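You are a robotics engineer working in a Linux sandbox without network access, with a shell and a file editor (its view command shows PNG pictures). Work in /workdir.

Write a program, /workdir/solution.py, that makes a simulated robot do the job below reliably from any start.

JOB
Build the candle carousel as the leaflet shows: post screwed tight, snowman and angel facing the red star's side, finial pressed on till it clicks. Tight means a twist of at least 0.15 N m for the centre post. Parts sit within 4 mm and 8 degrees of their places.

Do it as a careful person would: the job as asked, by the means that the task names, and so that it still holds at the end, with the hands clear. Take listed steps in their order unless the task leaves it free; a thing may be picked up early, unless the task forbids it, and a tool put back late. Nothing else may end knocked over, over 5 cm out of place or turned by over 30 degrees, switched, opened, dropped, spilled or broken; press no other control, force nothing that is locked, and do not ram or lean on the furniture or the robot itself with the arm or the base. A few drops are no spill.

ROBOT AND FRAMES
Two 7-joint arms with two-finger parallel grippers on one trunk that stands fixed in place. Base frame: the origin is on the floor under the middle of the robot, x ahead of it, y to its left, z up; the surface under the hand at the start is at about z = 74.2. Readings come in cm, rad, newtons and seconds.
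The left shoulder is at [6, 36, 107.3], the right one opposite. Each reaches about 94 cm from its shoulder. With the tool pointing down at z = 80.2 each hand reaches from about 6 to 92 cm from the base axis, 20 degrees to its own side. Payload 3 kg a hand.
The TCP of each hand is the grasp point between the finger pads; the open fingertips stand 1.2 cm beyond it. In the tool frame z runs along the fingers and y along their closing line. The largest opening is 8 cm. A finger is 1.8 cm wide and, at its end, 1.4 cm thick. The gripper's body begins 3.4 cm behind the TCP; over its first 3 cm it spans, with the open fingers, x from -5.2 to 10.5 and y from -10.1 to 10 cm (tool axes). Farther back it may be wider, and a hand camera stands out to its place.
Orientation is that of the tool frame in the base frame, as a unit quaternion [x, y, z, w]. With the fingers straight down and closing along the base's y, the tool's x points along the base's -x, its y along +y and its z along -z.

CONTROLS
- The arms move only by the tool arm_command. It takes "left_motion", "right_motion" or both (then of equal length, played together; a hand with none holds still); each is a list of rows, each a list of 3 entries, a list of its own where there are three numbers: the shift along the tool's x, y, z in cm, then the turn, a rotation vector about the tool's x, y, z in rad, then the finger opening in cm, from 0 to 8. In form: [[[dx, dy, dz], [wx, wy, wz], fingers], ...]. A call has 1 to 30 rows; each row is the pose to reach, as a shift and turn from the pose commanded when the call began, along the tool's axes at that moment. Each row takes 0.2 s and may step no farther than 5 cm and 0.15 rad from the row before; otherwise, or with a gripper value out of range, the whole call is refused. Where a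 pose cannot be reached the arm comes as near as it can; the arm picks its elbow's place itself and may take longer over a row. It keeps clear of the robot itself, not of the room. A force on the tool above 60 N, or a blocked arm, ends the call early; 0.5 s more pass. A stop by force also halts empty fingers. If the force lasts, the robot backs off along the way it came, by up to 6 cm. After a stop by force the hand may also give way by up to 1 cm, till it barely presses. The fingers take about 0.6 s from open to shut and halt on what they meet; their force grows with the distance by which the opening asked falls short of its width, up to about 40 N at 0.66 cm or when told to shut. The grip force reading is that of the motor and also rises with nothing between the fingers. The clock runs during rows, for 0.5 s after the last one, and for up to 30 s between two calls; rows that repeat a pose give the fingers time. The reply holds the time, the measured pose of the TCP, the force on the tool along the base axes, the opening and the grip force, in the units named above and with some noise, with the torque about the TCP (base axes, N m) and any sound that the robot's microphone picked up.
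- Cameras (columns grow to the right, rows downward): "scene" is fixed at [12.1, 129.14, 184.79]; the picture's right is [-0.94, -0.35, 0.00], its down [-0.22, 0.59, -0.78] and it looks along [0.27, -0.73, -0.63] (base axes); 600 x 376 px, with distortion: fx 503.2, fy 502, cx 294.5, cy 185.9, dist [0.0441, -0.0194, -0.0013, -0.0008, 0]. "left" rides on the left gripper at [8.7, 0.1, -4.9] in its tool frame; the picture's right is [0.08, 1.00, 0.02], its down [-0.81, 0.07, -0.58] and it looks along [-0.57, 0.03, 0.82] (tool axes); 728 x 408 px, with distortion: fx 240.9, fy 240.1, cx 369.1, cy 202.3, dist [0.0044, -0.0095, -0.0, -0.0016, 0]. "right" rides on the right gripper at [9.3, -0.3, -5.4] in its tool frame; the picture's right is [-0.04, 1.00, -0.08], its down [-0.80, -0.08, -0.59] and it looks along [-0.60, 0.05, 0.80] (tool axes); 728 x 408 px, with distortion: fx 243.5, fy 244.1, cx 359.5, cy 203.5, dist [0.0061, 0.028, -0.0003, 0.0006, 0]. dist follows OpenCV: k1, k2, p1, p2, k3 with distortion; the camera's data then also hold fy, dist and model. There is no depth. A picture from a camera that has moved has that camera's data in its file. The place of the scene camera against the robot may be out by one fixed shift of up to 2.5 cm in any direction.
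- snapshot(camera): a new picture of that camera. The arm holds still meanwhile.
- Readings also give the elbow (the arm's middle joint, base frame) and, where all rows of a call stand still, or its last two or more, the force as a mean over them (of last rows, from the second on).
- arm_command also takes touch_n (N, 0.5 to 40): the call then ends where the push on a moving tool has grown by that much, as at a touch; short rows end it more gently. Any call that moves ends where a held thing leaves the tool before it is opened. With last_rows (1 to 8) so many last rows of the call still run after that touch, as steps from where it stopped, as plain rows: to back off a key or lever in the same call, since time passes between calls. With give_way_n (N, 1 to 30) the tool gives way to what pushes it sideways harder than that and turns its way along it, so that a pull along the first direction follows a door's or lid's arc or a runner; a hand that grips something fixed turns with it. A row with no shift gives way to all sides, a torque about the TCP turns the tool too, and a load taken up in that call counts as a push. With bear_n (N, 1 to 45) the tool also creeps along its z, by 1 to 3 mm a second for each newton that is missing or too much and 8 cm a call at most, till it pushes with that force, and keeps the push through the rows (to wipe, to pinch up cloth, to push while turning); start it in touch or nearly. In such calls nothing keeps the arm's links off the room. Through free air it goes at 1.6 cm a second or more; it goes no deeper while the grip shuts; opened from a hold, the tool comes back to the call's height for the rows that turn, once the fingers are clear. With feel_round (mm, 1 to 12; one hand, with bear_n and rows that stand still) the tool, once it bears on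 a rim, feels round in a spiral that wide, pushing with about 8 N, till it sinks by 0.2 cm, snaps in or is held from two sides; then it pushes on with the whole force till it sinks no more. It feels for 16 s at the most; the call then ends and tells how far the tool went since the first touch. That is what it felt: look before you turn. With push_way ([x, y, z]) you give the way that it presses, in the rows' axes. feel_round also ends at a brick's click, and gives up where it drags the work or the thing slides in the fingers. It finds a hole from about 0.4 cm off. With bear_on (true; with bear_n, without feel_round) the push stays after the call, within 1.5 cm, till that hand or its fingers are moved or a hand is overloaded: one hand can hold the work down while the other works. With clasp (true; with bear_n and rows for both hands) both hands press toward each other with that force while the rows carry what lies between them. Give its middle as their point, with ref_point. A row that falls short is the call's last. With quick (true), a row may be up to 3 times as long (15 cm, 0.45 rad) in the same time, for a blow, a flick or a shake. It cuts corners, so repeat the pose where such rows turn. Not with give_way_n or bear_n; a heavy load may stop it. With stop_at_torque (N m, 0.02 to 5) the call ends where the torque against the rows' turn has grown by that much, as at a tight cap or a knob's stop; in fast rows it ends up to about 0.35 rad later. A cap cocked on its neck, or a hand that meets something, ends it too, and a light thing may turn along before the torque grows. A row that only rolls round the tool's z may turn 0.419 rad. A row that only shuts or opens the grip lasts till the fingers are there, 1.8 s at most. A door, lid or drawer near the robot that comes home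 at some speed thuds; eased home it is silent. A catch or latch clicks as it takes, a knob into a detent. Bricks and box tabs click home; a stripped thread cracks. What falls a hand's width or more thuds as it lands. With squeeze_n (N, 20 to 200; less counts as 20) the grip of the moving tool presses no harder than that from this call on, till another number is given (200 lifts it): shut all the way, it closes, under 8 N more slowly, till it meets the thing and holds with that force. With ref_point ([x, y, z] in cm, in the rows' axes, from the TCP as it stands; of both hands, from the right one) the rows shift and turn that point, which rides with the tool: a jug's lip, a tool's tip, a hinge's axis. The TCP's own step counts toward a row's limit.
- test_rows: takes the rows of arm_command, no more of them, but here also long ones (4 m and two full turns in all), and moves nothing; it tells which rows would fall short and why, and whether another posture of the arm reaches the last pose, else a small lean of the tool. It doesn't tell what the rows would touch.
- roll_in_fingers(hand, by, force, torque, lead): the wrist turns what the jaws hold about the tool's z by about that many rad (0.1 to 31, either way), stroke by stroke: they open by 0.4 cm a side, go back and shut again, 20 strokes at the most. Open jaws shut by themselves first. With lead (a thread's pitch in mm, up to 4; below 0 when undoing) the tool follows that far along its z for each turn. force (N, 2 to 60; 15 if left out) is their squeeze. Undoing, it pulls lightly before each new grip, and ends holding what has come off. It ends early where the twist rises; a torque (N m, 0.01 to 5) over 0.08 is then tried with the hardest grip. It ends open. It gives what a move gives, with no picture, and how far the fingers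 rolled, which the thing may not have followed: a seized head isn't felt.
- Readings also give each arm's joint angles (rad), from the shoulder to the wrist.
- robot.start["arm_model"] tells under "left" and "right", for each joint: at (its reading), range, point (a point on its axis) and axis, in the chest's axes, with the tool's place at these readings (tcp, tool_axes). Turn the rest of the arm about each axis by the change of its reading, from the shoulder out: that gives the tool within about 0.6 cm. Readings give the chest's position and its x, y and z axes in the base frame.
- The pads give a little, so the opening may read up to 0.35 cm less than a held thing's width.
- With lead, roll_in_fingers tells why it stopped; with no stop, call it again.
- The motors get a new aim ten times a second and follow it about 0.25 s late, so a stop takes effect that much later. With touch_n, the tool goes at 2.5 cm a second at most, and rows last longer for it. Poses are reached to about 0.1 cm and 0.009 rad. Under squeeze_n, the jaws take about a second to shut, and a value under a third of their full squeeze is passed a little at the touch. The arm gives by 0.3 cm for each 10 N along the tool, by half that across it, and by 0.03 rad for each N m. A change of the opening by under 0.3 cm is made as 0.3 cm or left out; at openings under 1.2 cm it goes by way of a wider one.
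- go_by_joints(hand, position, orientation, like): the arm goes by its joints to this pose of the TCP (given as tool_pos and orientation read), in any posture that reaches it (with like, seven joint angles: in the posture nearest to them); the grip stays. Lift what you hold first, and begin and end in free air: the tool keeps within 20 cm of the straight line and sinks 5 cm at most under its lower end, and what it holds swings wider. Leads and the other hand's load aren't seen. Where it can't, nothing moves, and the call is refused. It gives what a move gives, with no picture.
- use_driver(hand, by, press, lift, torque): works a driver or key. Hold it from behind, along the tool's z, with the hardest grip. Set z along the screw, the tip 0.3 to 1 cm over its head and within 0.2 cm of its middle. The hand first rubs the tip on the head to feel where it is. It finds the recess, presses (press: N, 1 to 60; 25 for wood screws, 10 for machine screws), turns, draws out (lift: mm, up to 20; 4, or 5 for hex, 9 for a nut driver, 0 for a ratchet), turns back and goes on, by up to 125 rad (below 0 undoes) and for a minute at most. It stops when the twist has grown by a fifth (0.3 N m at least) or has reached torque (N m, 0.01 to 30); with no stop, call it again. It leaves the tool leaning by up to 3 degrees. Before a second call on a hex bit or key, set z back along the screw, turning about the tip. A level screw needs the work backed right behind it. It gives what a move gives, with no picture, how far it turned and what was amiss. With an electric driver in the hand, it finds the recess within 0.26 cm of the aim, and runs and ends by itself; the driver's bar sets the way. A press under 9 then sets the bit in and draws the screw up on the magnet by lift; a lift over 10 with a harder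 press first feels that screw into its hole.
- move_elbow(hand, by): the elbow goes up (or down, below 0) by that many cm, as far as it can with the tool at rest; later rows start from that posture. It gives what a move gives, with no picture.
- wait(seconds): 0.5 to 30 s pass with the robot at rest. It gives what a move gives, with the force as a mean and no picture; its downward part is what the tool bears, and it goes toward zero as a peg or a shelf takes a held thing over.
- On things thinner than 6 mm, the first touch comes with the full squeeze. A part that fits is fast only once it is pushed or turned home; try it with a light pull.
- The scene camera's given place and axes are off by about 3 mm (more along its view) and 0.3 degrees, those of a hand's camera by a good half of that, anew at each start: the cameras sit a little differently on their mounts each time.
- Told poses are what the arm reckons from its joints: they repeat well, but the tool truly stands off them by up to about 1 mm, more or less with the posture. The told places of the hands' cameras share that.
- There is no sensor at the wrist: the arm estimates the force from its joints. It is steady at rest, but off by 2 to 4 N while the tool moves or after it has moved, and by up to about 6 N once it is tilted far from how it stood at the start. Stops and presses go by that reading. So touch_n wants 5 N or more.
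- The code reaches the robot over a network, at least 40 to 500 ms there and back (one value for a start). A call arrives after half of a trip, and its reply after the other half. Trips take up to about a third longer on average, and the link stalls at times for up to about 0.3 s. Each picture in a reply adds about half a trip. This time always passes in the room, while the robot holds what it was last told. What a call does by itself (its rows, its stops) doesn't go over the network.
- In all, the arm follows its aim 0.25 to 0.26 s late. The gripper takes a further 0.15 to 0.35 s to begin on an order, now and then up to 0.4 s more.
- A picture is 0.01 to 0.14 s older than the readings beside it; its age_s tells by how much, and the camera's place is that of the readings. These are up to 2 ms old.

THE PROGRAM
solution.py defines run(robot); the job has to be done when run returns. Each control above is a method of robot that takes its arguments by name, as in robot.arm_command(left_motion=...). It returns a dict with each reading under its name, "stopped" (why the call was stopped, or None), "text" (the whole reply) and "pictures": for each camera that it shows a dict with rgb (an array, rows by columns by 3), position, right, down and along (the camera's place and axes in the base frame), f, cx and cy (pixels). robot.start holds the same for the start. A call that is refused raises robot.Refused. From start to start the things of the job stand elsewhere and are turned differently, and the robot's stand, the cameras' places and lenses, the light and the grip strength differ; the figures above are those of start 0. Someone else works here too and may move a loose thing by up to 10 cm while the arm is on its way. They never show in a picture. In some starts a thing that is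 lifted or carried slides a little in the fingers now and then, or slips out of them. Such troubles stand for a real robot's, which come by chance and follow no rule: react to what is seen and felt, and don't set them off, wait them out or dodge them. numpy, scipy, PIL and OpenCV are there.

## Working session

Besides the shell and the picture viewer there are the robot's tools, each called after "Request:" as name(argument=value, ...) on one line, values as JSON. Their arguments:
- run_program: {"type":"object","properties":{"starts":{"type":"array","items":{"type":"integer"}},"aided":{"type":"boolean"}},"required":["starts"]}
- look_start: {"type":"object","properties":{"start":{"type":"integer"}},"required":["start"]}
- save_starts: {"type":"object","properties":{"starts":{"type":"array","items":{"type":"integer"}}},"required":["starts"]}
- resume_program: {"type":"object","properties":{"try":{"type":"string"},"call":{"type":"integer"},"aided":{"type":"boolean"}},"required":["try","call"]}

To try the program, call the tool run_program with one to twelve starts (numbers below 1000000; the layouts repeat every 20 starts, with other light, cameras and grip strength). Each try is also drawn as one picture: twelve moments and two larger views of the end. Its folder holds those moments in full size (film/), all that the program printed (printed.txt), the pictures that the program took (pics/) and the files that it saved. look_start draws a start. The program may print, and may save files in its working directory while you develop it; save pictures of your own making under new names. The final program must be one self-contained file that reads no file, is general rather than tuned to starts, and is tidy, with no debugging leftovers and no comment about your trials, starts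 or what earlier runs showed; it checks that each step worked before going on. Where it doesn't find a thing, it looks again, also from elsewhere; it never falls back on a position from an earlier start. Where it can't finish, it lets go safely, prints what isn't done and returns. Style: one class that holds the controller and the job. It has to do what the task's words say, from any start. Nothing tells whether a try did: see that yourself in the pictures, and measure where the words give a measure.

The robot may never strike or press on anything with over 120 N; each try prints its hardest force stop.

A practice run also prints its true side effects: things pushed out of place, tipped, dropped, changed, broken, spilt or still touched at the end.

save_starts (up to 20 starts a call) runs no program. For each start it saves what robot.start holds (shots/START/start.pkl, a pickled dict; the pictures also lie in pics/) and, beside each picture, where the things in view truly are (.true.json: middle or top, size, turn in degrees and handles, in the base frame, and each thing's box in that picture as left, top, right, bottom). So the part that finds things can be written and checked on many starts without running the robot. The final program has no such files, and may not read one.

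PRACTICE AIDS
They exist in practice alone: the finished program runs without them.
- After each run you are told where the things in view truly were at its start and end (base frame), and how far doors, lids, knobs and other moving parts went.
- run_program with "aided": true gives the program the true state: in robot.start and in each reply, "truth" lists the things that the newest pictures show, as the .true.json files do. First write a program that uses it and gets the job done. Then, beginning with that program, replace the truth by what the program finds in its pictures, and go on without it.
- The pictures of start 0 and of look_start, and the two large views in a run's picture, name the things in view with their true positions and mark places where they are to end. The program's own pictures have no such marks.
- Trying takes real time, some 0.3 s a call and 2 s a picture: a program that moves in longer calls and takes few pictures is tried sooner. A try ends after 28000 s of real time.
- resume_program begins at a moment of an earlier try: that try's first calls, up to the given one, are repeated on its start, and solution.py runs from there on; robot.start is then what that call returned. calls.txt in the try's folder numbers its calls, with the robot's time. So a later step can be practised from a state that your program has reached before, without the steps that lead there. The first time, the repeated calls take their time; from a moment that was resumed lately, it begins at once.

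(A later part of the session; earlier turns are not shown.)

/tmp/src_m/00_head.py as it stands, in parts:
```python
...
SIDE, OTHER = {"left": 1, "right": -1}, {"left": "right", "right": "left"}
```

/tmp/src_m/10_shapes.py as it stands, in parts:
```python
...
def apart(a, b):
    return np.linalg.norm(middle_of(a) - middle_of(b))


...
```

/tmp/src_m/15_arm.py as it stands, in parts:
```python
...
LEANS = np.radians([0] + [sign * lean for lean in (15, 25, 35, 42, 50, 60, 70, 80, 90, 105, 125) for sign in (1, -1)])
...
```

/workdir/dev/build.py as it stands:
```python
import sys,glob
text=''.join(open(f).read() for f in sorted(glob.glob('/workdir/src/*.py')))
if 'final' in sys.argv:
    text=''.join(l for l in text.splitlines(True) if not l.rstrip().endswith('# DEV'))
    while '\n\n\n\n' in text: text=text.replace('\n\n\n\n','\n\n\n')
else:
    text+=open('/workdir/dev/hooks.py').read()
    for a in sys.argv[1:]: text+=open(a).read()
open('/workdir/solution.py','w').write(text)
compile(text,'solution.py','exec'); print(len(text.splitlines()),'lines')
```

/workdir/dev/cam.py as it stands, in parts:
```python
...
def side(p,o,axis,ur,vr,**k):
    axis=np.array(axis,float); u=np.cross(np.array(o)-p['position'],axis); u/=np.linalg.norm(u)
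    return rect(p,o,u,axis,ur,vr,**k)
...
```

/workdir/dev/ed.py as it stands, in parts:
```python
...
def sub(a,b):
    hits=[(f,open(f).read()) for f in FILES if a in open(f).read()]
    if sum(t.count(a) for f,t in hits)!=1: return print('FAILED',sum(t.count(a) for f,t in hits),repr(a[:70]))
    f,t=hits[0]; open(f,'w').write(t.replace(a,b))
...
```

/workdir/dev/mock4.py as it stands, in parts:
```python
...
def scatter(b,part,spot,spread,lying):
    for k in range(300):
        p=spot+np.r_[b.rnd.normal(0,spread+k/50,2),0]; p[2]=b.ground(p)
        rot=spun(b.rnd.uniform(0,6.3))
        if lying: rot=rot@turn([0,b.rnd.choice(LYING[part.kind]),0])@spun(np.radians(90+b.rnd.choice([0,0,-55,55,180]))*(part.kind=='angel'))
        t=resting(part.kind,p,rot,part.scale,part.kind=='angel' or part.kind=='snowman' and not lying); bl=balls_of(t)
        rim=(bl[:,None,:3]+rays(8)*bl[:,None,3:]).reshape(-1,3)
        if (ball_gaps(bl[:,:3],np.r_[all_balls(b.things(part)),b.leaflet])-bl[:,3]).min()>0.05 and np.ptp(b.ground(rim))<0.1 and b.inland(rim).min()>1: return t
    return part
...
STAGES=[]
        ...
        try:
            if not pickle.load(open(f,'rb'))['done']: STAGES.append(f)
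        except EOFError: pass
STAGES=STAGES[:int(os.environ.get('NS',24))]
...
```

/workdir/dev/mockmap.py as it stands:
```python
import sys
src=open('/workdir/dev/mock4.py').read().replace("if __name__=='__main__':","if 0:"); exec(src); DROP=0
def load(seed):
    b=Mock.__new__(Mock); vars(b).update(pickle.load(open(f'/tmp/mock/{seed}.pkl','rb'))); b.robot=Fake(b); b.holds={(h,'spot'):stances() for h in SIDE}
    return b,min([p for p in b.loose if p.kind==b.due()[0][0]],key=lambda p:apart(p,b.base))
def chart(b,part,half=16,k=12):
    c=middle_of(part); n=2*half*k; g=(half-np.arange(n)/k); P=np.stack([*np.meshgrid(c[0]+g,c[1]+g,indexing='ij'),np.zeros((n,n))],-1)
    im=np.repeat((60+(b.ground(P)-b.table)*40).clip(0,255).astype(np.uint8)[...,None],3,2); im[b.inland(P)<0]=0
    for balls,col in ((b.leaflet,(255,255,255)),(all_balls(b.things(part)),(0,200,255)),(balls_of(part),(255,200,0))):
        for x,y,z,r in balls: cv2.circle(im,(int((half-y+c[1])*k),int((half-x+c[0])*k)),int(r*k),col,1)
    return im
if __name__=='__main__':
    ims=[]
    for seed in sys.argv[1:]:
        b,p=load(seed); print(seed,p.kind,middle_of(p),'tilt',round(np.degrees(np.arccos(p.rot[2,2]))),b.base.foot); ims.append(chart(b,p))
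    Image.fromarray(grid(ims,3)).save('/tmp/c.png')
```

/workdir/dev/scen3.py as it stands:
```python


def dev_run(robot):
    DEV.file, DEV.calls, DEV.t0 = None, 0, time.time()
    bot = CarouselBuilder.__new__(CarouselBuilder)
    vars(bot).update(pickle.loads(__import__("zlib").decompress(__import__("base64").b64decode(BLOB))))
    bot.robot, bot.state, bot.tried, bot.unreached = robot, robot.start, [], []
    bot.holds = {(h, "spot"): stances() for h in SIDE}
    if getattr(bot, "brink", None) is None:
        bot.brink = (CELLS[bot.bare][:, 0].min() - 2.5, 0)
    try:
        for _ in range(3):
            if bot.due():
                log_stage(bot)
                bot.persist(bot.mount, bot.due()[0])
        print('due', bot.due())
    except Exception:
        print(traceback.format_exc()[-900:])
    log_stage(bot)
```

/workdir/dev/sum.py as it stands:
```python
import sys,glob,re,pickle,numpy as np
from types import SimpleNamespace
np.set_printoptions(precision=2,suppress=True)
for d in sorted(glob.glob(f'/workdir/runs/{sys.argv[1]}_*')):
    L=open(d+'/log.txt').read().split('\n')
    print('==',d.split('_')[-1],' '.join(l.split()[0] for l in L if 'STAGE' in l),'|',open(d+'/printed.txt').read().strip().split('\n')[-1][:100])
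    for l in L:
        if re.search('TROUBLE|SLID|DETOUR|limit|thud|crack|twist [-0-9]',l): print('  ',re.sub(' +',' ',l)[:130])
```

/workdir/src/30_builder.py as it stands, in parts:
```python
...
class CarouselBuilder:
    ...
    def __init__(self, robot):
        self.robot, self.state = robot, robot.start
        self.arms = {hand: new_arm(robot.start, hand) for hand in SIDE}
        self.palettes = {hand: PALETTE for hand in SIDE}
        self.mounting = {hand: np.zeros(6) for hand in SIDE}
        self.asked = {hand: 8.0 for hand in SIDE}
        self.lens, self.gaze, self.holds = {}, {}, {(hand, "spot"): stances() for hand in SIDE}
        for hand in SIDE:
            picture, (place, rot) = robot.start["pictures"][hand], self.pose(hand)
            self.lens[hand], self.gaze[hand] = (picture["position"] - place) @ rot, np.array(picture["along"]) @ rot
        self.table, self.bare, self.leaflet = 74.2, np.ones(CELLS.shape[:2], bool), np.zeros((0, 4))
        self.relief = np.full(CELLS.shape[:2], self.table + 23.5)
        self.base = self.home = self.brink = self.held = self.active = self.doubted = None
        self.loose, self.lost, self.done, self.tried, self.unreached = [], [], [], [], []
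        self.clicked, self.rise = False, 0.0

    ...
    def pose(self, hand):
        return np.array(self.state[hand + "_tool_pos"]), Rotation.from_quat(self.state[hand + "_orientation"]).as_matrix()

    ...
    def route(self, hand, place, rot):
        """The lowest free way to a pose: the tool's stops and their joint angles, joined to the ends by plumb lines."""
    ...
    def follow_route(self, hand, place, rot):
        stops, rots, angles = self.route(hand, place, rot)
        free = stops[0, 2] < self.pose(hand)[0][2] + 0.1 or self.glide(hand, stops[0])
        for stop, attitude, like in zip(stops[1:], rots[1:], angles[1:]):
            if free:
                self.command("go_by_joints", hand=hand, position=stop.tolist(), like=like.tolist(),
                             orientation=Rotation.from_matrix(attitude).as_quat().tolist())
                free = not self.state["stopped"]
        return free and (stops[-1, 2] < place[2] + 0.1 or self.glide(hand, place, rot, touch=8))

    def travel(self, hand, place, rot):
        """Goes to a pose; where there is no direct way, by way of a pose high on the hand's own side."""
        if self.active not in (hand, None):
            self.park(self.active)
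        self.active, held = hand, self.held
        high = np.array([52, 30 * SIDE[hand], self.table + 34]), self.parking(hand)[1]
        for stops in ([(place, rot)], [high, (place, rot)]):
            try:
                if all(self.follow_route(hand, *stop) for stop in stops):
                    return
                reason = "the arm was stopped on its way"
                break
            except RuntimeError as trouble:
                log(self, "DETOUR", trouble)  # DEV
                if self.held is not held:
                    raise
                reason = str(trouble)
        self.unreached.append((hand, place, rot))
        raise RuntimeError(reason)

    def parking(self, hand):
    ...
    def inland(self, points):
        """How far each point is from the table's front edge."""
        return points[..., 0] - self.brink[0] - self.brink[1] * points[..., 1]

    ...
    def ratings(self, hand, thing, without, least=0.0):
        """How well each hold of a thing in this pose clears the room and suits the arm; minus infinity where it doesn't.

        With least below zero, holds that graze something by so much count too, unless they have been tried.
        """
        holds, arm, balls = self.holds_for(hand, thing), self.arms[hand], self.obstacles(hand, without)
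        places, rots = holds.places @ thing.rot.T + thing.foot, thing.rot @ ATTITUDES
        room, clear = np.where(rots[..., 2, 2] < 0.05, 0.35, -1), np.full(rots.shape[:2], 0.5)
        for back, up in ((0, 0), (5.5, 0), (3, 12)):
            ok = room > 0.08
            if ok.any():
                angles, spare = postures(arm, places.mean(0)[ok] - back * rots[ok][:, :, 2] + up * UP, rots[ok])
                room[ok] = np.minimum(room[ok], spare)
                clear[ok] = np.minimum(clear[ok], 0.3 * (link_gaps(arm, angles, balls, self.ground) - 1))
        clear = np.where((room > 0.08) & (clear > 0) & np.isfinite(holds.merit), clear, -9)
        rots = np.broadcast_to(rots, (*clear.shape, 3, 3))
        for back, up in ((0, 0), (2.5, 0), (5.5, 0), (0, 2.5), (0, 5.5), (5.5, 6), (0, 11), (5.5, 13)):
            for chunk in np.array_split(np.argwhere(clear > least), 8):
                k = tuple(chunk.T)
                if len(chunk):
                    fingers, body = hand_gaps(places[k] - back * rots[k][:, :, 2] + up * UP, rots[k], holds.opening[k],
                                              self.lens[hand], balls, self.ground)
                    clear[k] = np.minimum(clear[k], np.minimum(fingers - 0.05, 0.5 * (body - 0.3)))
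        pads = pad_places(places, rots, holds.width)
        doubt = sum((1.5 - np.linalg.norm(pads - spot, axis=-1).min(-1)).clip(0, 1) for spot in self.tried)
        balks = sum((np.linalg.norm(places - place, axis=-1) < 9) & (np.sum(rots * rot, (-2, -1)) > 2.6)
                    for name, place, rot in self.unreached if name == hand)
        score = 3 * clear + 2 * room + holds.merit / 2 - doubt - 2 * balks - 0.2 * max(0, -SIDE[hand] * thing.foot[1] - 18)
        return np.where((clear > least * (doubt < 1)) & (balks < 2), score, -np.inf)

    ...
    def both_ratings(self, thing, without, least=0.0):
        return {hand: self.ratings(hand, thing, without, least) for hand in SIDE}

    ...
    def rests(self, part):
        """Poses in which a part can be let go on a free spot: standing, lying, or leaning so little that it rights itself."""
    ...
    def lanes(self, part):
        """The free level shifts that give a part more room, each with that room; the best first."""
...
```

```bash
cd /workdir; cat > /tmp/e3.py <<'EOF'
exec(open('/workdir/dev/ed.py').read())
sub('''        stops, rots, angles = self.route(hand, place, rot)
''','''        stops, rots, angles = self.route(hand, place, rot)
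        self.way_back[hand] = list(zip(stops, rots))[::-1]
''')
sub('''        """Goes to a pose; where there is no direct way, by way of a pose high on the hand's own side."""''','''        """Goes to a pose: directly, or by way of a pose high on the hand's own side, or first back the way it came."""''')
sub('''        for stops in ([(place, rot)], [high, (place, rot)]):
            try:
                if all(self.follow_route(hand, *stop) for stop in stops):''','''        for detour in ([], [high], self.way_back[hand]):
            try:
                if all(self.follow_route(hand, *stop) for stop in detour + [(place, rot)]):''')
sub('''                reason = str(trouble)
''','''                reason = str(trouble)
            if np.linalg.norm(self.pose(hand)[0] - high[0]) < 1:
                break
''')
sub('''        self.asked = {hand: 8.0 for hand in SIDE}
''','''        self.asked, self.way_back = {hand: 8.0 for hand in SIDE}, {hand: [] for hand in SIDE}
''')
EOF
python /tmp/e3.py; sed -i "s/b.holds={(h,'spot'):stances() for h in SIDE}/b.way_back={h:[] for h in SIDE}; &/" dev/mock4.py dev/mockmap.py; sed -i 's/    bot.holds = {(h, "spot")/    bot.way_back = {h: [] for h in SIDE}\n&/' dev/scen3.py; rm -rf /tmp/src_x; cp -r src /tmp/src_x; sed -i 's/- 0.2 \* max(0, -SIDE/- 0.0 * max(0, -SIDE/' /tmp/src_x/30_builder.py;  SRC=/tmp/src_x python dev/mock4.py 11 12 0.05; grep -A20 "grasp fan" /tmp/mock/11.txt | sed 's/np.float64//g' | grep -v width | cut -c1-250| head -20;  cat /tmp/m_a.txt /tmp/m_b.txt | grep -v "ok.*limits 0 \[\]"; cat /tmp/m_a.txt /tmp/m_b.txt | wc -l
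```

```text
11 start97 ok 187 drops 0 limits 0 []
grasp fan left way 1 lean 0 score 4.23
mount fan [0. 0. 0.] True 0.0
mount finial [  8.54  15.05 -17.49] False 0.0
NUDGE finial left [-3.55  6.15  0.  ] [-0.18 -0.06  1.8 ] 1.7
mount finial [  5.52  20.28 -17.49] False 0.0
grasp finial left way 4 lean 105 score 1.4
mount finial [  3.97  20.7  -18.76] False 0.0
grasp finial right way 5 lean 42 score 2.88
no way [(-2.9), (-2.8), (-2.7), (-2.7), (-2.7), (-2.1), (-1.9), (-4.5), (-6.3), (-7.7), (-7.8), (-8.0), (-2.9), (-2.8), (-2.7), (-2.7), (-2.7), (-2.7), (-1.7), (-0.8), (-0.0), (-0.4), (-1.9), (-3.2)] [43.29 35.5  79.77] [41.01 13.9  99.5 ] [ 1.26  1.
DETOUR there is no free way for the arm
no way [(-3.3), (-3.3), (-3.2), (-3.0), (-2.6), (-2.3), (-1.9), (-4.5), (-6.3), (-7.7), (-7.8), (-8.0), (-3.3), (-3.3), (-3.2), (-3.0), (-2.7), (-2.7), (-2.2), (-1.3), (-0.7), (-0.0), (-0.5), (-1.6)] [43.29 35.5  79.77] [ 52.   -30.   108.66] [ 1.26 
DETOUR there is no free way for the arm
mount finial [0. 0. 0.] True 0.0
pushed 16 [0.  0.  0.4] [1.3, -0.1, -0.5] 0.6
mount finial [0. 0. 0.] True 0.0
4 start68 FAIL angel 12 drops 0 limits 0 ['nts[..., None, :], [COLOURS.index(co']
6 start73 ok 84 drops 1 limits 4 []
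11 start97 FAIL finial 179 drops 0 limits 2 ['no camera gets to the base.', 'there is no free way for the arm.']
25 start64 FAIL snowman 311 drops 0 limits 0 ['there is no way to take the snowman.']
28 start68 FAIL angel 12 drops 0 limits 0 ['nts[..., None, :], [COLOURS.index(co']
37 start1015 FAIL finial 186 drops 2 limits 0 ['there is no way to take the finial.']
34
```

```bash
cd /workdir; cat /tmp/m_a.txt /tmp/m_b.txt | grep -v "ok.*limits 0 \[\]" | tail -n +1 | cut -c1-120 | grep -v -E "^(4|6|11|25|28|37) "; cat /tmp/m_a.txt /tmp/m_b.txt | wc -l; J=/tmp/bash_jobs.1000/875308eb32c0; [ -f $J/rc ] || kill -- -$(cat $J/pid); python - <<'EOF'
t=open('/workdir/dev/mock4.py').read()
t=t.replace("if not pickle.load(open(f,'rb'))['done']: STAGES.append(f)","s=pickle.load(open(f,'rb'))\n            if not s['done'] and len(s['loose'])==10: STAGES.append(f)")
t=t.replace("and b.inland(rim).min()>1: return t","and b.inland(rim).min()>1 and p[0]<84: return t")
open('/workdir/dev/mock4.py','w').write(t)
EOF
rm -rf /tmp/src_m; cp -r src /tmp/src_m; export SRC=/tmp/src_m OMP_NUM_THREADS=1 OPENBLAS_NUM_THREADS=1; nohup python dev/mock4.py 100 130 0.08 > /tmp/m_a.txt 2>&1 &
nohup python dev/mock4.py 130 160 0.08 > /tmp/m_b.txt 2>&1 &
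python dev/build.py
```

```text
42 start1023 FAIL snowman 188 drops 0 limits 0 ['there is no free way for the arm.', 'there is no way to take the snowma
43 start1024 ok 270 drops 1 limits 0 ['there is no free way for the arm.']
48
1950 lines
```

Request:
run_program(starts=[1022,1029,1030,1031,1032,1033,1034,1035,1036,1037,1038,1039], aided=true)

```text
start 1022: the program ran to its end; ended at 1488 s after 577 calls; force stops 0; side effects: none; picture: runs/038_start1022/film.png
truly, at the start (base frame, cm): carousel base middle [65.3, 3.5, 75.1], turned -103.0 degrees; fan wheel middle [66.6, 31.5, 75.5], turned 18.0 degrees; wooden tree middle [73.6, -15.7, 77.4], turned -134.0 degrees; wooden snowman middle [60.4, -17.9, 77.2], turned 51.0 degrees; wooden angel middle [67.7, -7.3, 75.5], turned -1.0 degrees; thin candle middle [57.1, -20.4, 77.4], turned 28.0 degrees; thin candle middle [62.7, -23.4, 77.4], turned -38.0 degrees; thin candle middle [69.8, -19.9, 77.4], turned 80.0 degrees; thin candle middle [75.4, -19.3, 77.4], turned -110.0 degrees; centre post middle [51.4, 23.3, 83.1], turned -7.0 degrees; brass finial middle [46.2, 30.3, 74.3], turned 129.0 degrees; fan board middle [62.7, 29.5, 74.7], turned -90.0 degrees; candle board middle [66.3, -18.2, 74.3], turned -89.0 degrees; carousel leaflet middle [89.2, 4.3, 87.0], turned -89.0 degrees
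truly, at the end (base frame, cm): carousel base middle [46.3, -0.6, 75.1], turned -70.0 degrees; fan wheel middle [46.3, -0.5, 91.4], turned -50.0 degrees; wooden tree middle [50.9, 1.2, 78.8], turned 91.0 degrees; wooden snowman middle [43.8, 3.3, 78.7], turned -70.0 degrees; wooden angel middle [46.8, -5.1, 78.5], turned -71.0 degrees; thin candle middle [53.3, -3.8, 78.8], turned 32.0 degrees; thin candle middle [49.6, 6.4, 78.8], turned 10.0 degrees; thin candle middle [39.3, 2.7, 78.8], turned 9.0 degrees; thin candle middle [43.1, -7.5, 78.8], turned -121.0 degrees; centre post middle [46.3, -0.6, 84.9], turned 81.0 degrees; brass finial middle [46.3, -0.6, 94.4], turned 125.0 degrees
The carousel is built.

start 1029: the program ran to its end; ended at 1404 s after 567 calls; force stops 0; side effects: none; picture: runs/038_start1029/film.png
truly, at the start (base frame, cm): carousel base middle [73.3, 14.9, 76.1], turned -62.0 degrees; fan wheel middle [70.2, 38.7, 76.4], turned -148.0 degrees; wooden tree middle [65.0, -5.9, 78.7], turned 99.0 degrees; wooden snowman middle [80.7, -12.0, 78.5], turned 161.0 degrees; wooden angel middle [73.3, -2.9, 78.3], turned 152.0 degrees; thin candle middle [65.8, -10.5, 78.7], turned -17.0 degrees; thin candle middle [70.1, -13.0, 78.7], turned -116.0 degrees; thin candle middle [76.1, -13.7, 78.7], turned 124.0 degrees; thin candle middle [83.3, -10.6, 78.7], turned 44.0 degrees; centre post middle [57.8, 27.8, 85.2], turned 62.0 degrees; brass finial middle [53.1, 39.8, 76.1], turned 114.0 degrees; fan board middle [68.4, 37.5, 75.5], turned -71.0 degrees; candle board middle [75.3, -7.9, 75.1], turned -97.0 degrees
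truly, at the end (base frame, cm): carousel base middle [48.0, 5.3, 76.1], turned -70.0 degrees; fan wheel middle [48.0, 5.3, 94.7], turned 139.0 degrees; wooden tree middle [53.3, 7.2, 80.3], turned 28.0 degrees; wooden snowman middle [45.1, 9.6, 80.1], turned -72.0 degrees; wooden angel middle [48.5, 0.0, 79.9], turned -70.0 degrees; thin candle middle [56.0, 1.5, 80.3], turned 63.0 degrees; thin candle middle [51.8, 13.3, 80.3], turned 172.0 degrees; thin candle middle [40.0, 9.1, 80.4], turned 53.0 degrees; thin candle middle [44.2, -2.7, 80.3], turned 91.0 degrees; centre post middle [48.0, 5.3, 87.3], turned 162.0 degrees; brass finial middle [48.0, 5.3, 98.1], turned 88.0 degrees
The carousel is built.

start 1030: the program ran to its end; ended at 1402 s after 575 calls; force stops 0; side effects: none; picture: runs/038_start1030/film.png
truly, at the start (base frame, cm): carousel base middle [69.6, 4.0, 75.7], turned -80.0 degrees; fan wheel middle [76.7, 29.7, 76.0], turned 105.0 degrees; wooden tree middle [63.7, -9.4, 78.3], turned -118.0 degrees; wooden snowman middle [78.4, -16.8, 78.1], turned -74.0 degrees; wooden angel middle [68.4, -16.8, 77.9], turned 108.0 degrees; thin candle middle [60.0, -17.0, 78.3], turned -121.0 degrees; thin candle middle [64.9, -23.4, 78.3], turned 15.0 degrees; thin candle middle [70.1, -23.9, 78.3], turned 132.0 degrees; thin candle middle [75.1, -24.9, 78.3], turned 113.0 degrees; centre post middle [60.8, 28.7, 84.7], turned 105.0 degrees; brass finial middle [55.2, 36.7, 74.7], turned 66.0 degrees; candle board middle [69.8, -18.1, 74.7], turned -105.0 degrees; fan board middle [72.6, 31.0, 75.1], turned -108.0 degrees
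truly, at the end (base frame, cm): carousel base middle [44.3, 1.1, 75.7], turned -62.0 degrees; fan wheel middle [44.3, 1.0, 94.2], turned 44.0 degrees; wooden tree middle [49.3, 3.6, 79.9], turned -179.0 degrees; wooden snowman middle [40.8, 4.8, 79.7], turned -62.0 degrees; wooden angel middle [45.5, -4.0, 79.5], turned -61.0 degrees; thin candle middle [52.8, -1.5, 79.9], turned 179.0 degrees; thin candle middle [46.8, 9.5, 79.9], turned -44.0 degrees; thin candle middle [35.9, 3.6, 79.9], turned 137.0 degrees; thin candle middle [41.7, -7.3, 79.9], turned 54.0 degrees; centre post middle [44.3, 1.1, 86.8], turned 65.0 degrees; brass finial middle [44.3, 1.1, 97.6], turned 49.0 degrees
The carousel is built.

start 1031: the program ran to its end; ended at 1368 s after 546 calls; force stops 0; side effects: none; picture: runs/038_start1031/film.png
truly, at the start (base frame, cm): carousel base middle [71.4, 1.5, 75.7], turned 5.0 degrees; fan wheel middle [71.0, 23.1, 76.1], turned 79.0 degrees; wooden tree middle [63.8, -15.0, 78.1], turned -180.0 degrees; wooden snowman middle [79.8, -13.2, 77.9], turned -113.0 degrees; wooden angel middle [73.6, -15.9, 77.7], turned 127.0 degrees; thin candle middle [63.8, -26.1, 78.1], turned 70.0 degrees; thin candle middle [69.7, -20.6, 78.1], turned 169.0 degrees; thin candle middle [74.5, -19.9, 78.1], turned -116.0 degrees; thin candle middle [79.7, -18.8, 78.1], turned 136.0 degrees; centre post middle [57.3, 19.7, 83.8], turned -137.0 degrees; brass finial middle [62.4, 35.3, 74.9], turned 74.0 degrees; fan board middle [67.3, 23.6, 75.3], turned -98.0 degrees; candle board middle [70.7, -18.7, 74.9], turned -80.0 degrees; carousel leaflet middle [95.5, 6.8, 87.1], turned -89.0 degrees
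truly, at the end (base frame, cm): carousel base middle [45.6, -0.1, 75.7], turned -102.0 degrees; fan wheel middle [45.6, -0.1, 92.2], turned -30.0 degrees; wooden tree middle [50.4, -1.2, 79.5], turned -42.0 degrees; wooden snowman middle [45.4, 4.5, 79.3], turned -101.0 degrees; wooden angel middle [43.5, -4.2, 79.1], turned -101.0 degrees; thin candle middle [49.8, -6.7, 79.5], turned -1.0 degrees; thin candle middle [52.2, 4.1, 79.5], turned 66.0 degrees; thin candle middle [41.4, 6.5, 79.5], turned 142.0 degrees; thin candle middle [39.0, -4.3, 79.5], turned 61.0 degrees; centre post middle [45.6, -0.1, 85.6], turned -86.0 degrees; brass finial middle [45.6, -0.1, 95.2], turned -134.0 degrees
The carousel is built.

start 1032: the program ran to its end; ended at 1401 s after 519 calls; force stops 0; side effects: none; picture: runs/038_start1032/film.png
truly, at the start (base frame, cm): carousel base middle [69.2, 12.9, 75.7], turned -100.0 degrees; fan wheel middle [76.2, 35.2, 76.0], turned -166.0 degrees; wooden tree middle [65.1, -10.0, 78.1], turned 43.0 degrees; wooden snowman middle [75.0, -19.6, 77.9], turned 54.0 degrees; wooden angel middle [69.4, -4.0, 76.8], turned 161.0 degrees; thin candle middle [62.3, -15.1, 78.1], turned 175.0 degrees; thin candle middle [67.9, -18.5, 78.1], turned -70.0 degrees; thin candle middle [72.7, -18.3, 78.1], turned -117.0 degrees; thin candle middle [77.9, -19.9, 78.1], turned -30.0 degrees; centre post middle [60.6, 30.3, 83.9], turned -4.0 degrees; brass finial middle [63.4, 47.1, 74.8], turned 86.0 degrees; candle board middle [71.1, -14.3, 74.8], turned -107.0 degrees; fan board middle [72.3, 35.0, 75.2], turned -88.0 degrees
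truly, at the end (base frame, cm): carousel base middle [45.5, 0.3, 75.7], turned -79.0 degrees; fan wheel middle [45.6, 0.3, 92.5], turned 115.0 degrees; wooden tree middle [50.5, 1.3, 79.6], turned -36.0 degrees; wooden snowman middle [43.5, 4.6, 79.4], turned -78.0 degrees; wooden angel middle [45.2, -4.5, 79.2], turned -79.0 degrees; thin candle middle [52.2, -4.1, 79.6], turned 158.0 degrees; thin candle middle [38.9, 4.7, 79.6], turned 180.0 degrees; thin candle middle [41.1, -6.3, 79.6], turned -113.0 degrees; centre post middle [45.5, 0.3, 85.8], turned 138.0 degrees; brass finial middle [45.5, 0.3, 95.6], turned 101.0 degrees
The carousel is built.

start 1033: the program ran to its end; ended at 1465 s after 558 calls; force stops 0; side effects: none; picture: runs/038_start1033/film.png
truly, at the start (base frame, cm): carousel base middle [65.2, 9.9, 77.0], turned -65.0 degrees; fan wheel middle [66.7, 33.2, 77.4], turned 178.0 degrees; wooden tree middle [70.8, -21.8, 78.7], turned 178.0 degrees; wooden snowman middle [60.5, -12.6, 79.4], turned -129.0 degrees; wooden angel middle [69.0, -9.1, 79.2], turned -98.0 degrees; thin candle middle [62.4, -16.8, 79.7], turned 125.0 degrees; thin candle middle [67.5, -15.5, 79.7], turned 43.0 degrees; thin candle middle [74.0, -12.4, 79.7], turned -144.0 degrees; thin candle middle [82.1, -10.4, 79.7], turned -96.0 degrees; centre post middle [52.6, 26.0, 86.1], turned 149.0 degrees; brass finial middle [52.6, 32.3, 77.0], turned 79.0 degrees; fan board middle [64.2, 32.9, 76.5], turned -98.0 degrees; candle board middle [71.2, -11.9, 76.1], turned -69.0 degrees; carousel leaflet middle [94.6, 6.8, 89.2], turned -81.0 degrees
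truly, at the end (base frame, cm): carousel base middle [44.3, 2.0, 77.0], turned -112.0 degrees; fan wheel middle [44.3, 2.0, 95.6], turned 66.0 degrees; wooden tree middle [49.5, -0.1, 81.3], turned 170.0 degrees; wooden snowman middle [45.0, 7.2, 81.0], turned -113.0 degrees; wooden angel middle [41.2, -2.2, 80.8], turned -109.0 degrees; thin candle middle [47.8, -6.0, 81.3], turned 27.0 degrees; thin candle middle [52.4, 5.5, 81.3], turned -68.0 degrees; thin candle middle [40.8, 10.1, 81.3], turned 103.0 degrees; thin candle middle [36.2, -1.5, 81.3], turned -145.0 degrees; centre post middle [44.3, 2.0, 88.1], turned 87.0 degrees; brass finial middle [44.3, 2.0, 99.0], turned 56.0 degrees
The carousel is built.

start 1034: the program ran to its end; ended at 1242 s after 502 calls; force stops 0; side effects: none; picture: runs/038_start1034/film.png
truly, at the start (base frame, cm): carousel base middle [62.7, 13.3, 75.9], turned -97.0 degrees; fan wheel middle [67.2, 37.3, 76.3], turned -116.0 degrees; wooden tree middle [53.4, -6.0, 78.5], turned 17.0 degrees; wooden snowman middle [73.5, -4.3, 78.3], turned 137.0 degrees; wooden angel middle [67.8, -11.2, 78.1], turned 32.0 degrees; thin candle middle [53.5, -11.3, 78.5], turned 81.0 degrees; thin candle middle [58.2, -14.8, 78.5], turned 45.0 degrees; thin candle middle [63.4, -11.8, 78.5], turned 69.0 degrees; thin candle middle [70.7, -17.5, 78.5], turned 41.0 degrees; centre post middle [52.1, 29.7, 85.0], turned -61.0 degrees; brass finial middle [55.1, 48.2, 75.0], turned -84.0 degrees; candle board middle [63.0, -9.4, 75.0], turned -101.0 degrees; fan board middle [62.7, 35.4, 75.4], turned -91.0 degrees; carousel leaflet middle [87.7, 12.6, 87.3], turned -88.0 degrees
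truly, at the end (base frame, cm): carousel base middle [36.7, 8.0, 75.9], turned -83.0 degrees; fan wheel middle [36.7, 7.9, 94.4], turned 162.0 degrees; wooden tree middle [42.3, 8.6, 80.1], turned -65.0 degrees; wooden snowman middle [34.9, 12.8, 79.9], turned -84.0 degrees; wooden angel middle [36.1, 2.9, 79.7], turned -82.0 degrees; thin candle middle [43.7, 2.6, 80.1], turned 57.0 degrees; thin candle middle [42.1, 14.9, 80.1], turned 158.0 degrees; thin candle middle [29.8, 13.4, 80.1], turned 33.0 degrees; thin candle middle [31.4, 1.1, 80.1], turned -40.0 degrees; centre post middle [36.7, 8.0, 87.0], turned -93.0 degrees; brass finial middle [36.7, 8.0, 97.8], turned -52.0 degrees; fan board middle [62.7, 35.4, 75.4], turned -91.0 degrees
The carousel is built.

start 1035: the program ran to its end; ended at 1350 s after 503 calls; force stops 0; side effects: none; picture: runs/038_start1035/film.png
truly, at the start (base frame, cm): carousel base middle [70.6, 15.1, 75.8], turned -95.0 degrees; fan wheel middle [69.3, 42.0, 76.2], turned 132.0 degrees; wooden tree middle [75.3, -1.3, 78.3], turned -33.0 degrees; wooden snowman middle [60.1, -7.1, 78.1], turned 92.0 degrees; wooden angel middle [69.6, -3.8, 77.9], turned 145.0 degrees; thin candle middle [64.6, -14.0, 78.3], turned 16.0 degrees; thin candle middle [69.9, -9.3, 78.3], turned 96.0 degrees; thin candle middle [74.9, -12.1, 78.3], turned 149.0 degrees; thin candle middle [80.7, -7.7, 78.3], turned 94.0 degrees; centre post middle [57.4, 31.5, 84.5], turned 57.0 degrees; brass finial middle [55.2, 37.5, 75.8], turned -110.0 degrees; fan board middle [67.1, 37.7, 75.3], turned -87.0 degrees; carousel leaflet middle [96.4, 20.5, 87.7], turned -83.0 degrees
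truly, at the end (base frame, cm): carousel base middle [45.1, 6.8, 75.8], turned -86.0 degrees; fan wheel middle [45.2, 6.8, 93.6], turned 49.0 degrees; wooden tree middle [50.6, 7.2, 79.9], turned -119.0 degrees; wooden snowman middle [43.6, 11.6, 79.7], turned -85.0 degrees; wooden angel middle [44.3, 1.8, 79.5], turned -86.0 degrees; thin candle middle [51.5, 1.2, 79.9], turned 98.0 degrees; thin candle middle [50.7, 13.2, 79.9], turned 12.0 degrees; thin candle middle [38.8, 12.3, 79.9], turned 60.0 degrees; thin candle middle [39.6, 0.4, 79.9], turned 83.0 degrees; centre post middle [45.1, 6.8, 86.5], turned 174.0 degrees; brass finial middle [45.1, 6.8, 96.9], turned 70.0 degrees
The carousel is built.

start 1036: the program ran to its end; ended at 1271 s after 529 calls; force stops 0; side effects: none; picture: runs/038_start1036/film.png
truly, at the start (base frame, cm): carousel base middle [76.4, -5.6, 75.8], turned -105.0 degrees; fan wheel middle [79.3, 23.7, 76.2], turned 42.0 degrees; wooden tree middle [65.1, -26.8, 78.3], turned -26.0 degrees; wooden snowman middle [70.4, -28.1, 78.1], turned -149.0 degrees; wooden angel middle [72.8, -22.9, 77.9], turned -154.0 degrees; thin candle middle [66.8, -31.2, 78.3], turned -67.0 degrees; thin candle middle [72.6, -32.0, 78.3], turned 47.0 degrees; thin candle middle [76.5, -28.5, 78.3], turned 158.0 degrees; thin candle middle [83.7, -29.2, 78.3], turned -118.0 degrees; centre post middle [67.0, 11.4, 84.5], turned 112.0 degrees; brass finial middle [59.3, 18.9, 74.9], turned 19.0 degrees; fan board middle [76.5, 17.8, 75.3], turned -85.0 degrees; candle board middle [74.5, -27.8, 74.9], turned -76.0 degrees
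truly, at the end (base frame, cm): carousel base middle [48.9, -1.0, 75.8], turned -58.0 degrees; fan wheel middle [48.9, -1.0, 93.5], turned -16.0 degrees; wooden tree middle [53.4, 1.8, 79.9], turned 171.0 degrees; wooden snowman middle [45.4, 2.5, 79.7], turned -58.0 degrees; wooden angel middle [50.3, -5.7, 79.5], turned -56.0 degrees; thin candle middle [57.1, -3.0, 79.9], turned -3.0 degrees; thin candle middle [40.8, 1.0, 79.9], turned -11.0 degrees; thin candle middle [50.9, 7.2, 79.9], turned 102.0 degrees; thin candle middle [47.0, -9.1, 79.9], turned -117.0 degrees; centre post middle [48.9, -1.0, 86.4], turned -5.0 degrees; brass finial middle [48.9, -1.0, 96.7], turned 87.0 degrees
The carousel is built.

start 1037: the program ran to its end; ended at 1646 s after 633 calls; force stops 0; side effects: none; picture: runs/038_start1037/film.png
truly, at the start (base frame, cm): carousel base middle [66.1, 7.4, 76.3], turned -90.0 degrees; fan wheel middle [64.2, 32.7, 76.6], turned 40.0 degrees; wooden tree middle [61.3, -29.3, 75.8], turned -1.0 degrees; wooden snowman middle [74.3, -11.2, 78.5], turned 20.0 degrees; wooden angel middle [52.0, -10.0, 77.4], turned -61.0 degrees; thin candle middle [56.0, -19.3, 78.7], turned -110.0 degrees; thin candle middle [62.9, -18.0, 78.7], turned 78.0 degrees; thin candle middle [67.1, -20.2, 78.7], turned 42.0 degrees; thin candle middle [72.7, -20.1, 78.7], turned -134.0 degrees; centre post middle [54.7, 26.0, 84.4], turned -46.0 degrees; brass finial middle [48.2, 29.6, 75.5], turned -151.0 degrees; fan board middle [61.8, 34.1, 75.8], turned -70.0 degrees; carousel leaflet middle [89.1, 6.6, 88.5], turned -87.0 degrees; candle board middle [65.7, -14.7, 75.5], turned -92.0 degrees
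truly, at the end (base frame, cm): carousel base middle [40.5, 8.0, 76.3], turned -88.0 degrees; fan wheel middle [40.5, 8.0, 92.8], turned -48.0 degrees; wooden tree middle [45.5, 8.1, 80.1], turned 67.0 degrees; wooden snowman middle [39.2, 12.4, 79.9], turned -86.0 degrees; wooden angel middle [39.6, 3.5, 79.7], turned -87.0 degrees; thin candle middle [46.3, 2.6, 80.1], turned -167.0 degrees; thin candle middle [45.9, 13.7, 80.1], turned -11.0 degrees; thin candle middle [34.8, 13.4, 80.1], turned -29.0 degrees; thin candle middle [35.2, 2.3, 80.1], turned 140.0 degrees; centre post middle [40.5, 8.0, 86.2], turned -166.0 degrees; brass finial middle [40.5, 8.0, 95.9], turned -54.0 degrees; fan board middle [61.8, 34.1, 75.8], turned -70.0 degrees
Trouble: the finial slipped out of the fingers.
The carousel is built.

start 1038: the program ran to its end; ended at 1182 s after 496 calls; force stops 0; side effects: none; picture: runs/038_start1038/film.png
truly, at the start (base frame, cm): carousel base middle [68.1, 13.5, 75.3], turned -83.0 degrees; fan wheel middle [69.5, 33.2, 75.6], turned 176.0 degrees; wooden tree middle [58.2, -10.5, 77.7], turned 126.0 degrees; wooden snowman middle [76.6, -7.3, 77.5], turned -112.0 degrees; wooden angel middle [68.6, -8.0, 77.3], turned 72.0 degrees; thin candle middle [60.0, -15.5, 77.7], turned -99.0 degrees; thin candle middle [63.6, -16.1, 77.7], turned 91.0 degrees; thin candle middle [70.1, -18.0, 77.7], turned -73.0 degrees; thin candle middle [76.3, -15.4, 77.7], turned -25.0 degrees; centre post middle [56.3, 27.1, 83.5], turned 43.0 degrees; brass finial middle [49.6, 40.2, 74.4], turned 94.0 degrees; candle board middle [68.1, -12.0, 74.4], turned -90.0 degrees; fan board middle [67.9, 34.2, 74.8], turned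 -92.0 degrees; carousel leaflet middle [91.4, 10.1, 85.7], turned -89.0 degrees
truly, at the end (base frame, cm): carousel base middle [43.1, 2.3, 75.3], turned -103.0 degrees; fan wheel middle [43.1, 2.3, 92.1], turned 73.0 degrees; wooden tree middle [48.0, 1.1, 79.1], turned 23.0 degrees; wooden snowman middle [43.0, 7.0, 78.9], turned -102.0 degrees; wooden angel middle [41.0, -1.8, 78.7], turned -101.0 degrees; thin candle middle [47.3, -4.4, 79.1], turned -140.0 degrees; thin candle middle [49.8, 6.6, 79.1], turned -9.0 degrees; thin candle middle [38.8, 9.1, 79.1], turned 179.0 degrees; thin candle middle [36.3, -1.9, 79.1], turned -128.0 degrees; centre post middle [43.1, 2.3, 85.3], turned -28.0 degrees; brass finial middle [43.1, 2.3, 95.1], turned 78.0 degrees
The carousel is built.

start 1039: the program ran to its end; ended at 1559 s after 556 calls; force stops 0; side effects: none; picture: runs/038_start1039/film.png
truly, at the start (base frame, cm): carousel base middle [61.9, 1.5, 75.4], turned -1.0 degrees; fan wheel middle [69.6, 22.3, 75.8], turned -172.0 degrees; wooden tree middle [63.4, -22.8, 77.9], turned 92.0 degrees; wooden snowman middle [69.9, -29.4, 77.7], turned 5.0 degrees; wooden angel middle [73.5, -17.2, 77.5], turned 5.0 degrees; thin candle middle [58.9, -26.9, 77.9], turned 115.0 degrees; thin candle middle [64.3, -28.8, 77.9], turned -160.0 degrees; thin candle middle [69.6, -25.2, 77.9], turned 37.0 degrees; thin candle middle [77.7, -28.3, 77.9], turned 84.0 degrees; centre post middle [56.9, 18.6, 83.9], turned 83.0 degrees; brass finial middle [50.7, 24.8, 74.5], turned 130.0 degrees; fan board middle [66.4, 24.5, 74.9], turned -87.0 degrees; carousel leaflet middle [92.5, 0.8, 86.5], turned -90.0 degrees
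truly, at the end (base frame, cm): carousel base middle [46.4, -0.7, 75.4], turned -70.0 degrees; fan wheel middle [46.3, -0.7, 92.8], turned 118.0 degrees; wooden snowman middle [43.6, 3.4, 79.2], turned -70.0 degrees; wooden angel middle [46.8, -5.5, 79.0], turned -69.0 degrees; thin candle middle [53.8, -4.2, 79.4], turned 88.0 degrees; thin candle middle [38.9, 2.9, 79.4], turned 129.0 degrees; thin candle middle [42.8, -8.1, 79.4], turned 12.0 degrees; centre post middle [46.4, -0.7, 85.8], turned 26.0 degrees; brass finial middle [46.4, -0.7, 95.9], turned 144.0 degrees
The carousel is built.
```

```bash
cd /workdir; python dev/sum.py 038 | grep -v "^==" | cut -c1-110 | tr '\n' ';' | sed 's/  */ /g'; echo; cat /tmp/m_a.txt /tmp/m_b.txt | grep -v "ok.*limits 0 \[\]" | cut -c1-160; cat /tmp/m_a.txt /tmp/m_b.txt | wc -l; pgrep -f mock4 | wc -l; grep -v width /tmp/mock/42.txt | sed 's/np.float64//g' | grep -A12 -m1 "mount snowman" | cut -c1-260
```

```text
 143 414 twist 0.3 [0.7, 0.68, 0.85] [82.0, -69.0]; 164 467 twist 0.42 [0.89, 0.76, 0.82] [82.0, -69.0]; 118 351 twist 0.29 [0.41, 0.35, 0.43] [165.0, -68.0]; 139 397 twist 0.88 [0.94, 1.01, 0.86] [162.0, -70.0]; 117 340 twist 0.54 [-0.05, 0.2, 0.06] [65.0, -62.0]; 266 684 DETOUR there is no free way for the arm; 297 757 DETOUR there is no free way for the arm; 408 1017 inhand here m0.42 SLID candle [35.91 3.37 83.18] t0 m0.61 p0.82 | err [ 0.01 -0.03 0.18] t0; 114 347 twist 0.26 [0.06, -0.03, -0.11] [-58.0, -75.0]; 135 398 twist 0.52 [0.23, 0.37, 0.22] [-82.0, -99.0]; 117 370 twist 0.34 [0.18, 0.32, 0.08] [137.0, -80.0]; 129 372 twist 0.53 [0.44, 0.38, 0.5] [87.0, -112.0]; 160 437 inhand here m0.41 SLID tree [49.53 0.19 84.49] t0 m0.54 p0.84 | err [ 0.03 -0.01 0.19] t0; 118 328 twist 0.52 [0.33, 0.31, 0.38] [-93.0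, -83.0]; 110 343 twist 0.3 [0.25, -0.05, 0.06] [174.0, -86.0]; 117 338 twist 0.76 [0.42, 0.49, 0.48] [-5.0, -58.0]; 113 342 twist 0.29 [0.11, 0.36, 0.18] [-158.0, -80.0]; 135 395 twist 0.27 [0.4, 0.05, 0.17] [-165.0, -87.0]; 561 1443 DETOUR the finial slipped out of the fingers; 561 1443 TROUBLE the finial slipped out of the fingers; 599 1558 DETOUR there is no free way for the arm; 117 344 twist 0.32 [0.42, 0.61, 0.38] [-27.0, -102.0]; 113 345 twist 0.27 [0.38, 0.19, 0.57] [33.0, -63.0]; 134 399 twist 0.67 [0.44, 0.67, 0.43] [26.0, -70.0];
102 start97 FAIL fan 1522 drops 2 limits 0 ['there is no way to take the finial.']
131 start1022 FAIL finial 444 drops 2 limits 2 ['no camera gets to the base.', 'no camera gets to the finial.']
15
2
mount snowman [ 41.6  -16.67  -2.28] False 50.1
grasp snowman right way 10 lean -25 score 3.1
no way [(-3.0), (-3.0), (-3.0), (-2.3), (-3.0), (-3.0), (-3.0), (-2.3)] [ 82.11 -19.49  81.37] [40.   -2.39 83.76] [0.14 0.99 0.02 1.26 0.55 0.79 1.61] [ 1.49  0.34 -0.64  2.68 -0.03 -0.21 -2.63]
DETOUR there is no free way for the arm
no way [(-1.3), (-1.1), (-0.7), (-1.3), (-1.1), (-0.7)] [ 52.   -30.   107.44] [40.   -2.39 83.76] [ 0.13 -0.25 -0.    2.34  0.    1.05 -0.67] [ 1.49  0.34 -0.64  2.68 -0.03 -0.21 -2.63]
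DETOUR there is no free way for the arm
TROUBLE there is no free way for the arm
mount snowman [  8.19 -22.01 -23.63] False 159.1
TROUBLE there is no way to take the snowman
mount snowman [  8.19 -22.01 -23.63] False 159.1
TROUBLE there is no way to take the snowman
mount snowman [  8.19 -22.01 -23.63] False 159.1
TROUBLE there is no way to take the snowman
```

```bash
cd /workdir; for s in 102 131; do grep -v width /tmp/mock/$s.txt | sed 's/np.float64//g' | grep -A16 "FELL finial" | cut -c1-200 | head -22; echo ----; done; python dev/mockmap.py 102 131
```

```text
----
FELL finial [49.2  23.29 74.33] r 16.9
DETOUR the finial slipped out of the fingers
TROUBLE the finial slipped out of the fingers
LIMIT -0.11 [ 48.42  25.45 112.9 ]
LIMIT -1.02 [48.42 25.45 78.9 ]
no way [(-1.4), (-1.4)] [48.42 25.45 78.9 ] [52.7  23.81 78.02] [-1.39 -1.34  1.82  2.45  1.61  1.24  1.42] [0.2  0.47 0.02 2.24 0.2  0.71 0.32]
DETOUR there is no free way for the arm
no way [(-0.6), (-0.6)] [48.42 25.45 78.9 ] [ 52.    30.   107.38] [-1.39 -1.34  1.82  2.45  1.61  1.24  1.42] [ 0.13 -0.25 -0.    2.34 -0.    1.05 -0.67]
DETOUR there is no free way for the arm
no way [] [48.42 25.45 78.9 ] [ 48.42  25.45 112.9 ] [-1.39 -1.34  1.82  2.45  1.61  1.24  1.42] [-0.7  -0.57  0.8   2.3   0.41  1.29  1.99]
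DETOUR there is no free way for the arm
no way [(-1.2), (-1.2)] [48.42 25.45 78.9 ] [43.89 25.45 84.62] [-1.39 -1.34  1.82  2.45  1.61  1.24  1.42] [ 0.47  0.09  0.01  2.75  1.33  0.01 -1.37]
DETOUR there is no free way for the arm
no way [(-0.6), (-0.6)] [48.42 25.45 78.9 ] [ 52.    30.   107.38] [-1.39 -1.34  1.82  2.45  1.61  1.24  1.42] [ 0.13 -0.25 -0.    2.34 -0.    1.05 -0.67]
DETOUR there is no free way for the arm
no way [] [48.42 25.45 78.9 ] [ 48.42  25.45 112.9 ] [-1.39 -1.34  1.82  2.45  1.61  1.24  1.42] [-0.7  -0.57  0.8   2.3   0.41  1.29  1.99]
DETOUR there is no free way for the arm
----
102 fan [ 47. -26.  76.] tilt 0 [42.62 18.82 74.66]
131 finial [49.2  23.29 74.33] tilt 84 [45.86  6.77 73.38]
```

```bash
cd /workdir; grep -v width /tmp/mock/102.txt | sed 's/np.float64//g' | grep -A10 -m1 "mount finial" | cut -c1-120; sed -i "s/return b,min(\[p for p in b.loose if p.kind==b.due()\[0\]\[0\]\]/kind=[l for l in open(f'\/tmp\/mock\/{seed}.txt') if l.startswith('TROUBLE')][-1].split()[-1]; kind=kind if kind in KEYS else b.due()[0][0]\n    return b,min([p for p in b.loose if p.kind==kind]/" dev/mockmap.py; cat /tmp/m_a.txt /tmp/m_b.txt | grep -v "ok.*limits 0 \[\]" | cut -c1-160; cat /tmp/m_a.txt /tmp/m_b.txt | wc -l; python dev/mockmap.py $(cat /tmp/m_a.txt /tmp/m_b.txt | grep FAIL | cut -d' ' -f1)
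```

```text
mount finial [  7.06  11.03 -17.49] False 0.0
grasp fan right way 1 lean 0 score 4.07
TROUBLE there is no way to take the finial
mount fan [  4.38 -44.82 -16.86] False 0.0
grasp fan right way 1 lean 0 score 4.07
mount fan [0. 0. 0.] True 0.0
mount finial [  7.06  11.03 -17.49] False 0.0
grasp fan right way 1 lean 0 score 4.07
TROUBLE there is no way to take the finial
mount fan [  4.38 -44.82 -16.86] False 0.0
grasp fan right way 1 lean 0 score 4.07
102 start97 FAIL fan 1522 drops 2 limits 0 ['there is no way to take the finial.']
107 start1021 ok 89 drops 0 limits 1 []
131 start1022 FAIL finial 444 drops 2 limits 2 ['no camera gets to the base.', 'no camera gets to the finial.']
140 start65 FAIL finial 227 drops 2 limits 1 ['there is no way to take the finial.']
24
102 finial [48.37 29.61 75.82] tilt 125 [42.62 18.82 74.66]
131 finial [49.2  23.29 74.33] tilt 84 [45.86  6.77 73.38]
140 finial [50.55 29.28 74.59] tilt 125 [41.69 13.48 73.57]
```

View /tmp/c.png

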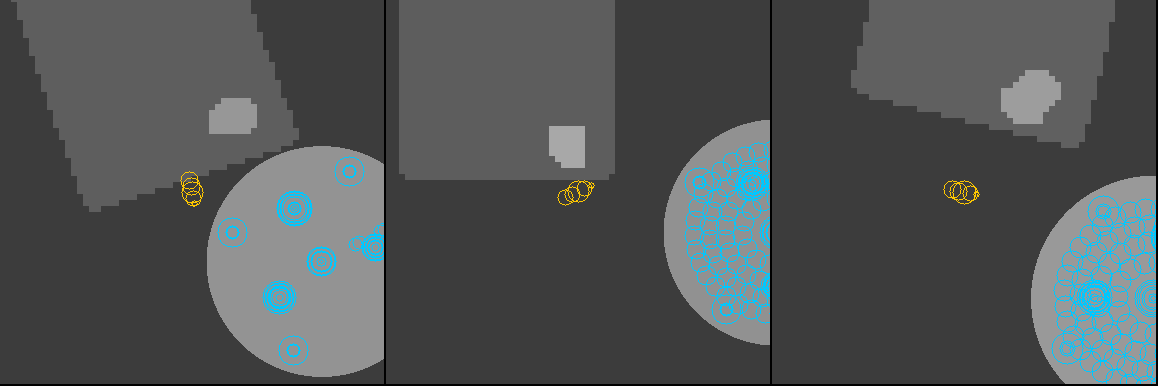

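```bash
cd /workdir; grep -v width /tmp/mock/140.txt | sed 's/np.float64//g' | grep -A8 -m1 "mount finial" | cut -c1-120; cat > /tmp/r4.py <<'EOF'
import sys; seeds=sys.argv[1:]; __name__='x'
exec(open('/workdir/dev/mockmap.py').read())
def show(t): return {h:{int(np.degrees(np.r_[LEANS,9,9][i]).round()):round(float(v),1) for i,v in enumerate(t[h].max((0,2))) if np.isfinite(v)} for h in t}
for s in seeds:
    b,p=load(s); print(s,b.active,len(b.unreached),len(b.tried),apart(p,b.base))
    st=b.both_ratings(p,p); print(show(st)); print('graze',show(b.both_ratings(p,p,-.6))); print('lanes',len(b.lanes(p)))
    for r in b.rests(p)[:4]: print(r.foot,show(b.both_ratings(r,p))['left'])
EOF
python /tmp/r4.py 140
```

```text
mount finial [ 16.84  17.1  -19.11] False 0.0
grasp finial left way 4 lean 105 score 1.59
mount finial [ 13.02  16.81 -20.01] False 0.0
grasp finial left way 5 lean 42 score 3.6
FELL finial [59.28 33.24 75.51] r 26.5
DETOUR the finial slipped out of the fingers
TROUBLE the finial slipped out of the fingers
mount finial [ 19.14  20.5  -19.09] False 0.0
grasp finial left way 5 lean 70 score 2.54
140 left 0 2 18.139879803211628
{'left': {}, 'right': {}}
graze {'left': {}, 'right': {}}
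lanes 0
[53.5  31.5  73.57] {0: 1.7, 15: 2.1, -15: 2.1, 25: 2.1, -25: 2.1, -35: 2.0, -42: 1.8, -50: 1.5}
[51.78 31.5  74.43] {42: 0.7, 50: 1.5, 60: 1.7, -60: -0.2, 70: 1.5, -70: 0.6}
[52.29 30.29 74.43] {42: 0.9, 50: 1.7, 60: 1.7, -60: 1.1, 70: 1.8, -70: 0.9, -105: -1.2, 516: -0.4}
[53.5  29.78 74.43] {35: 1.0, 42: 1.7, 50: 1.7, 60: 1.7, -60: 1.1, 70: 1.8, -70: 0.9, 516: -0.2}
```

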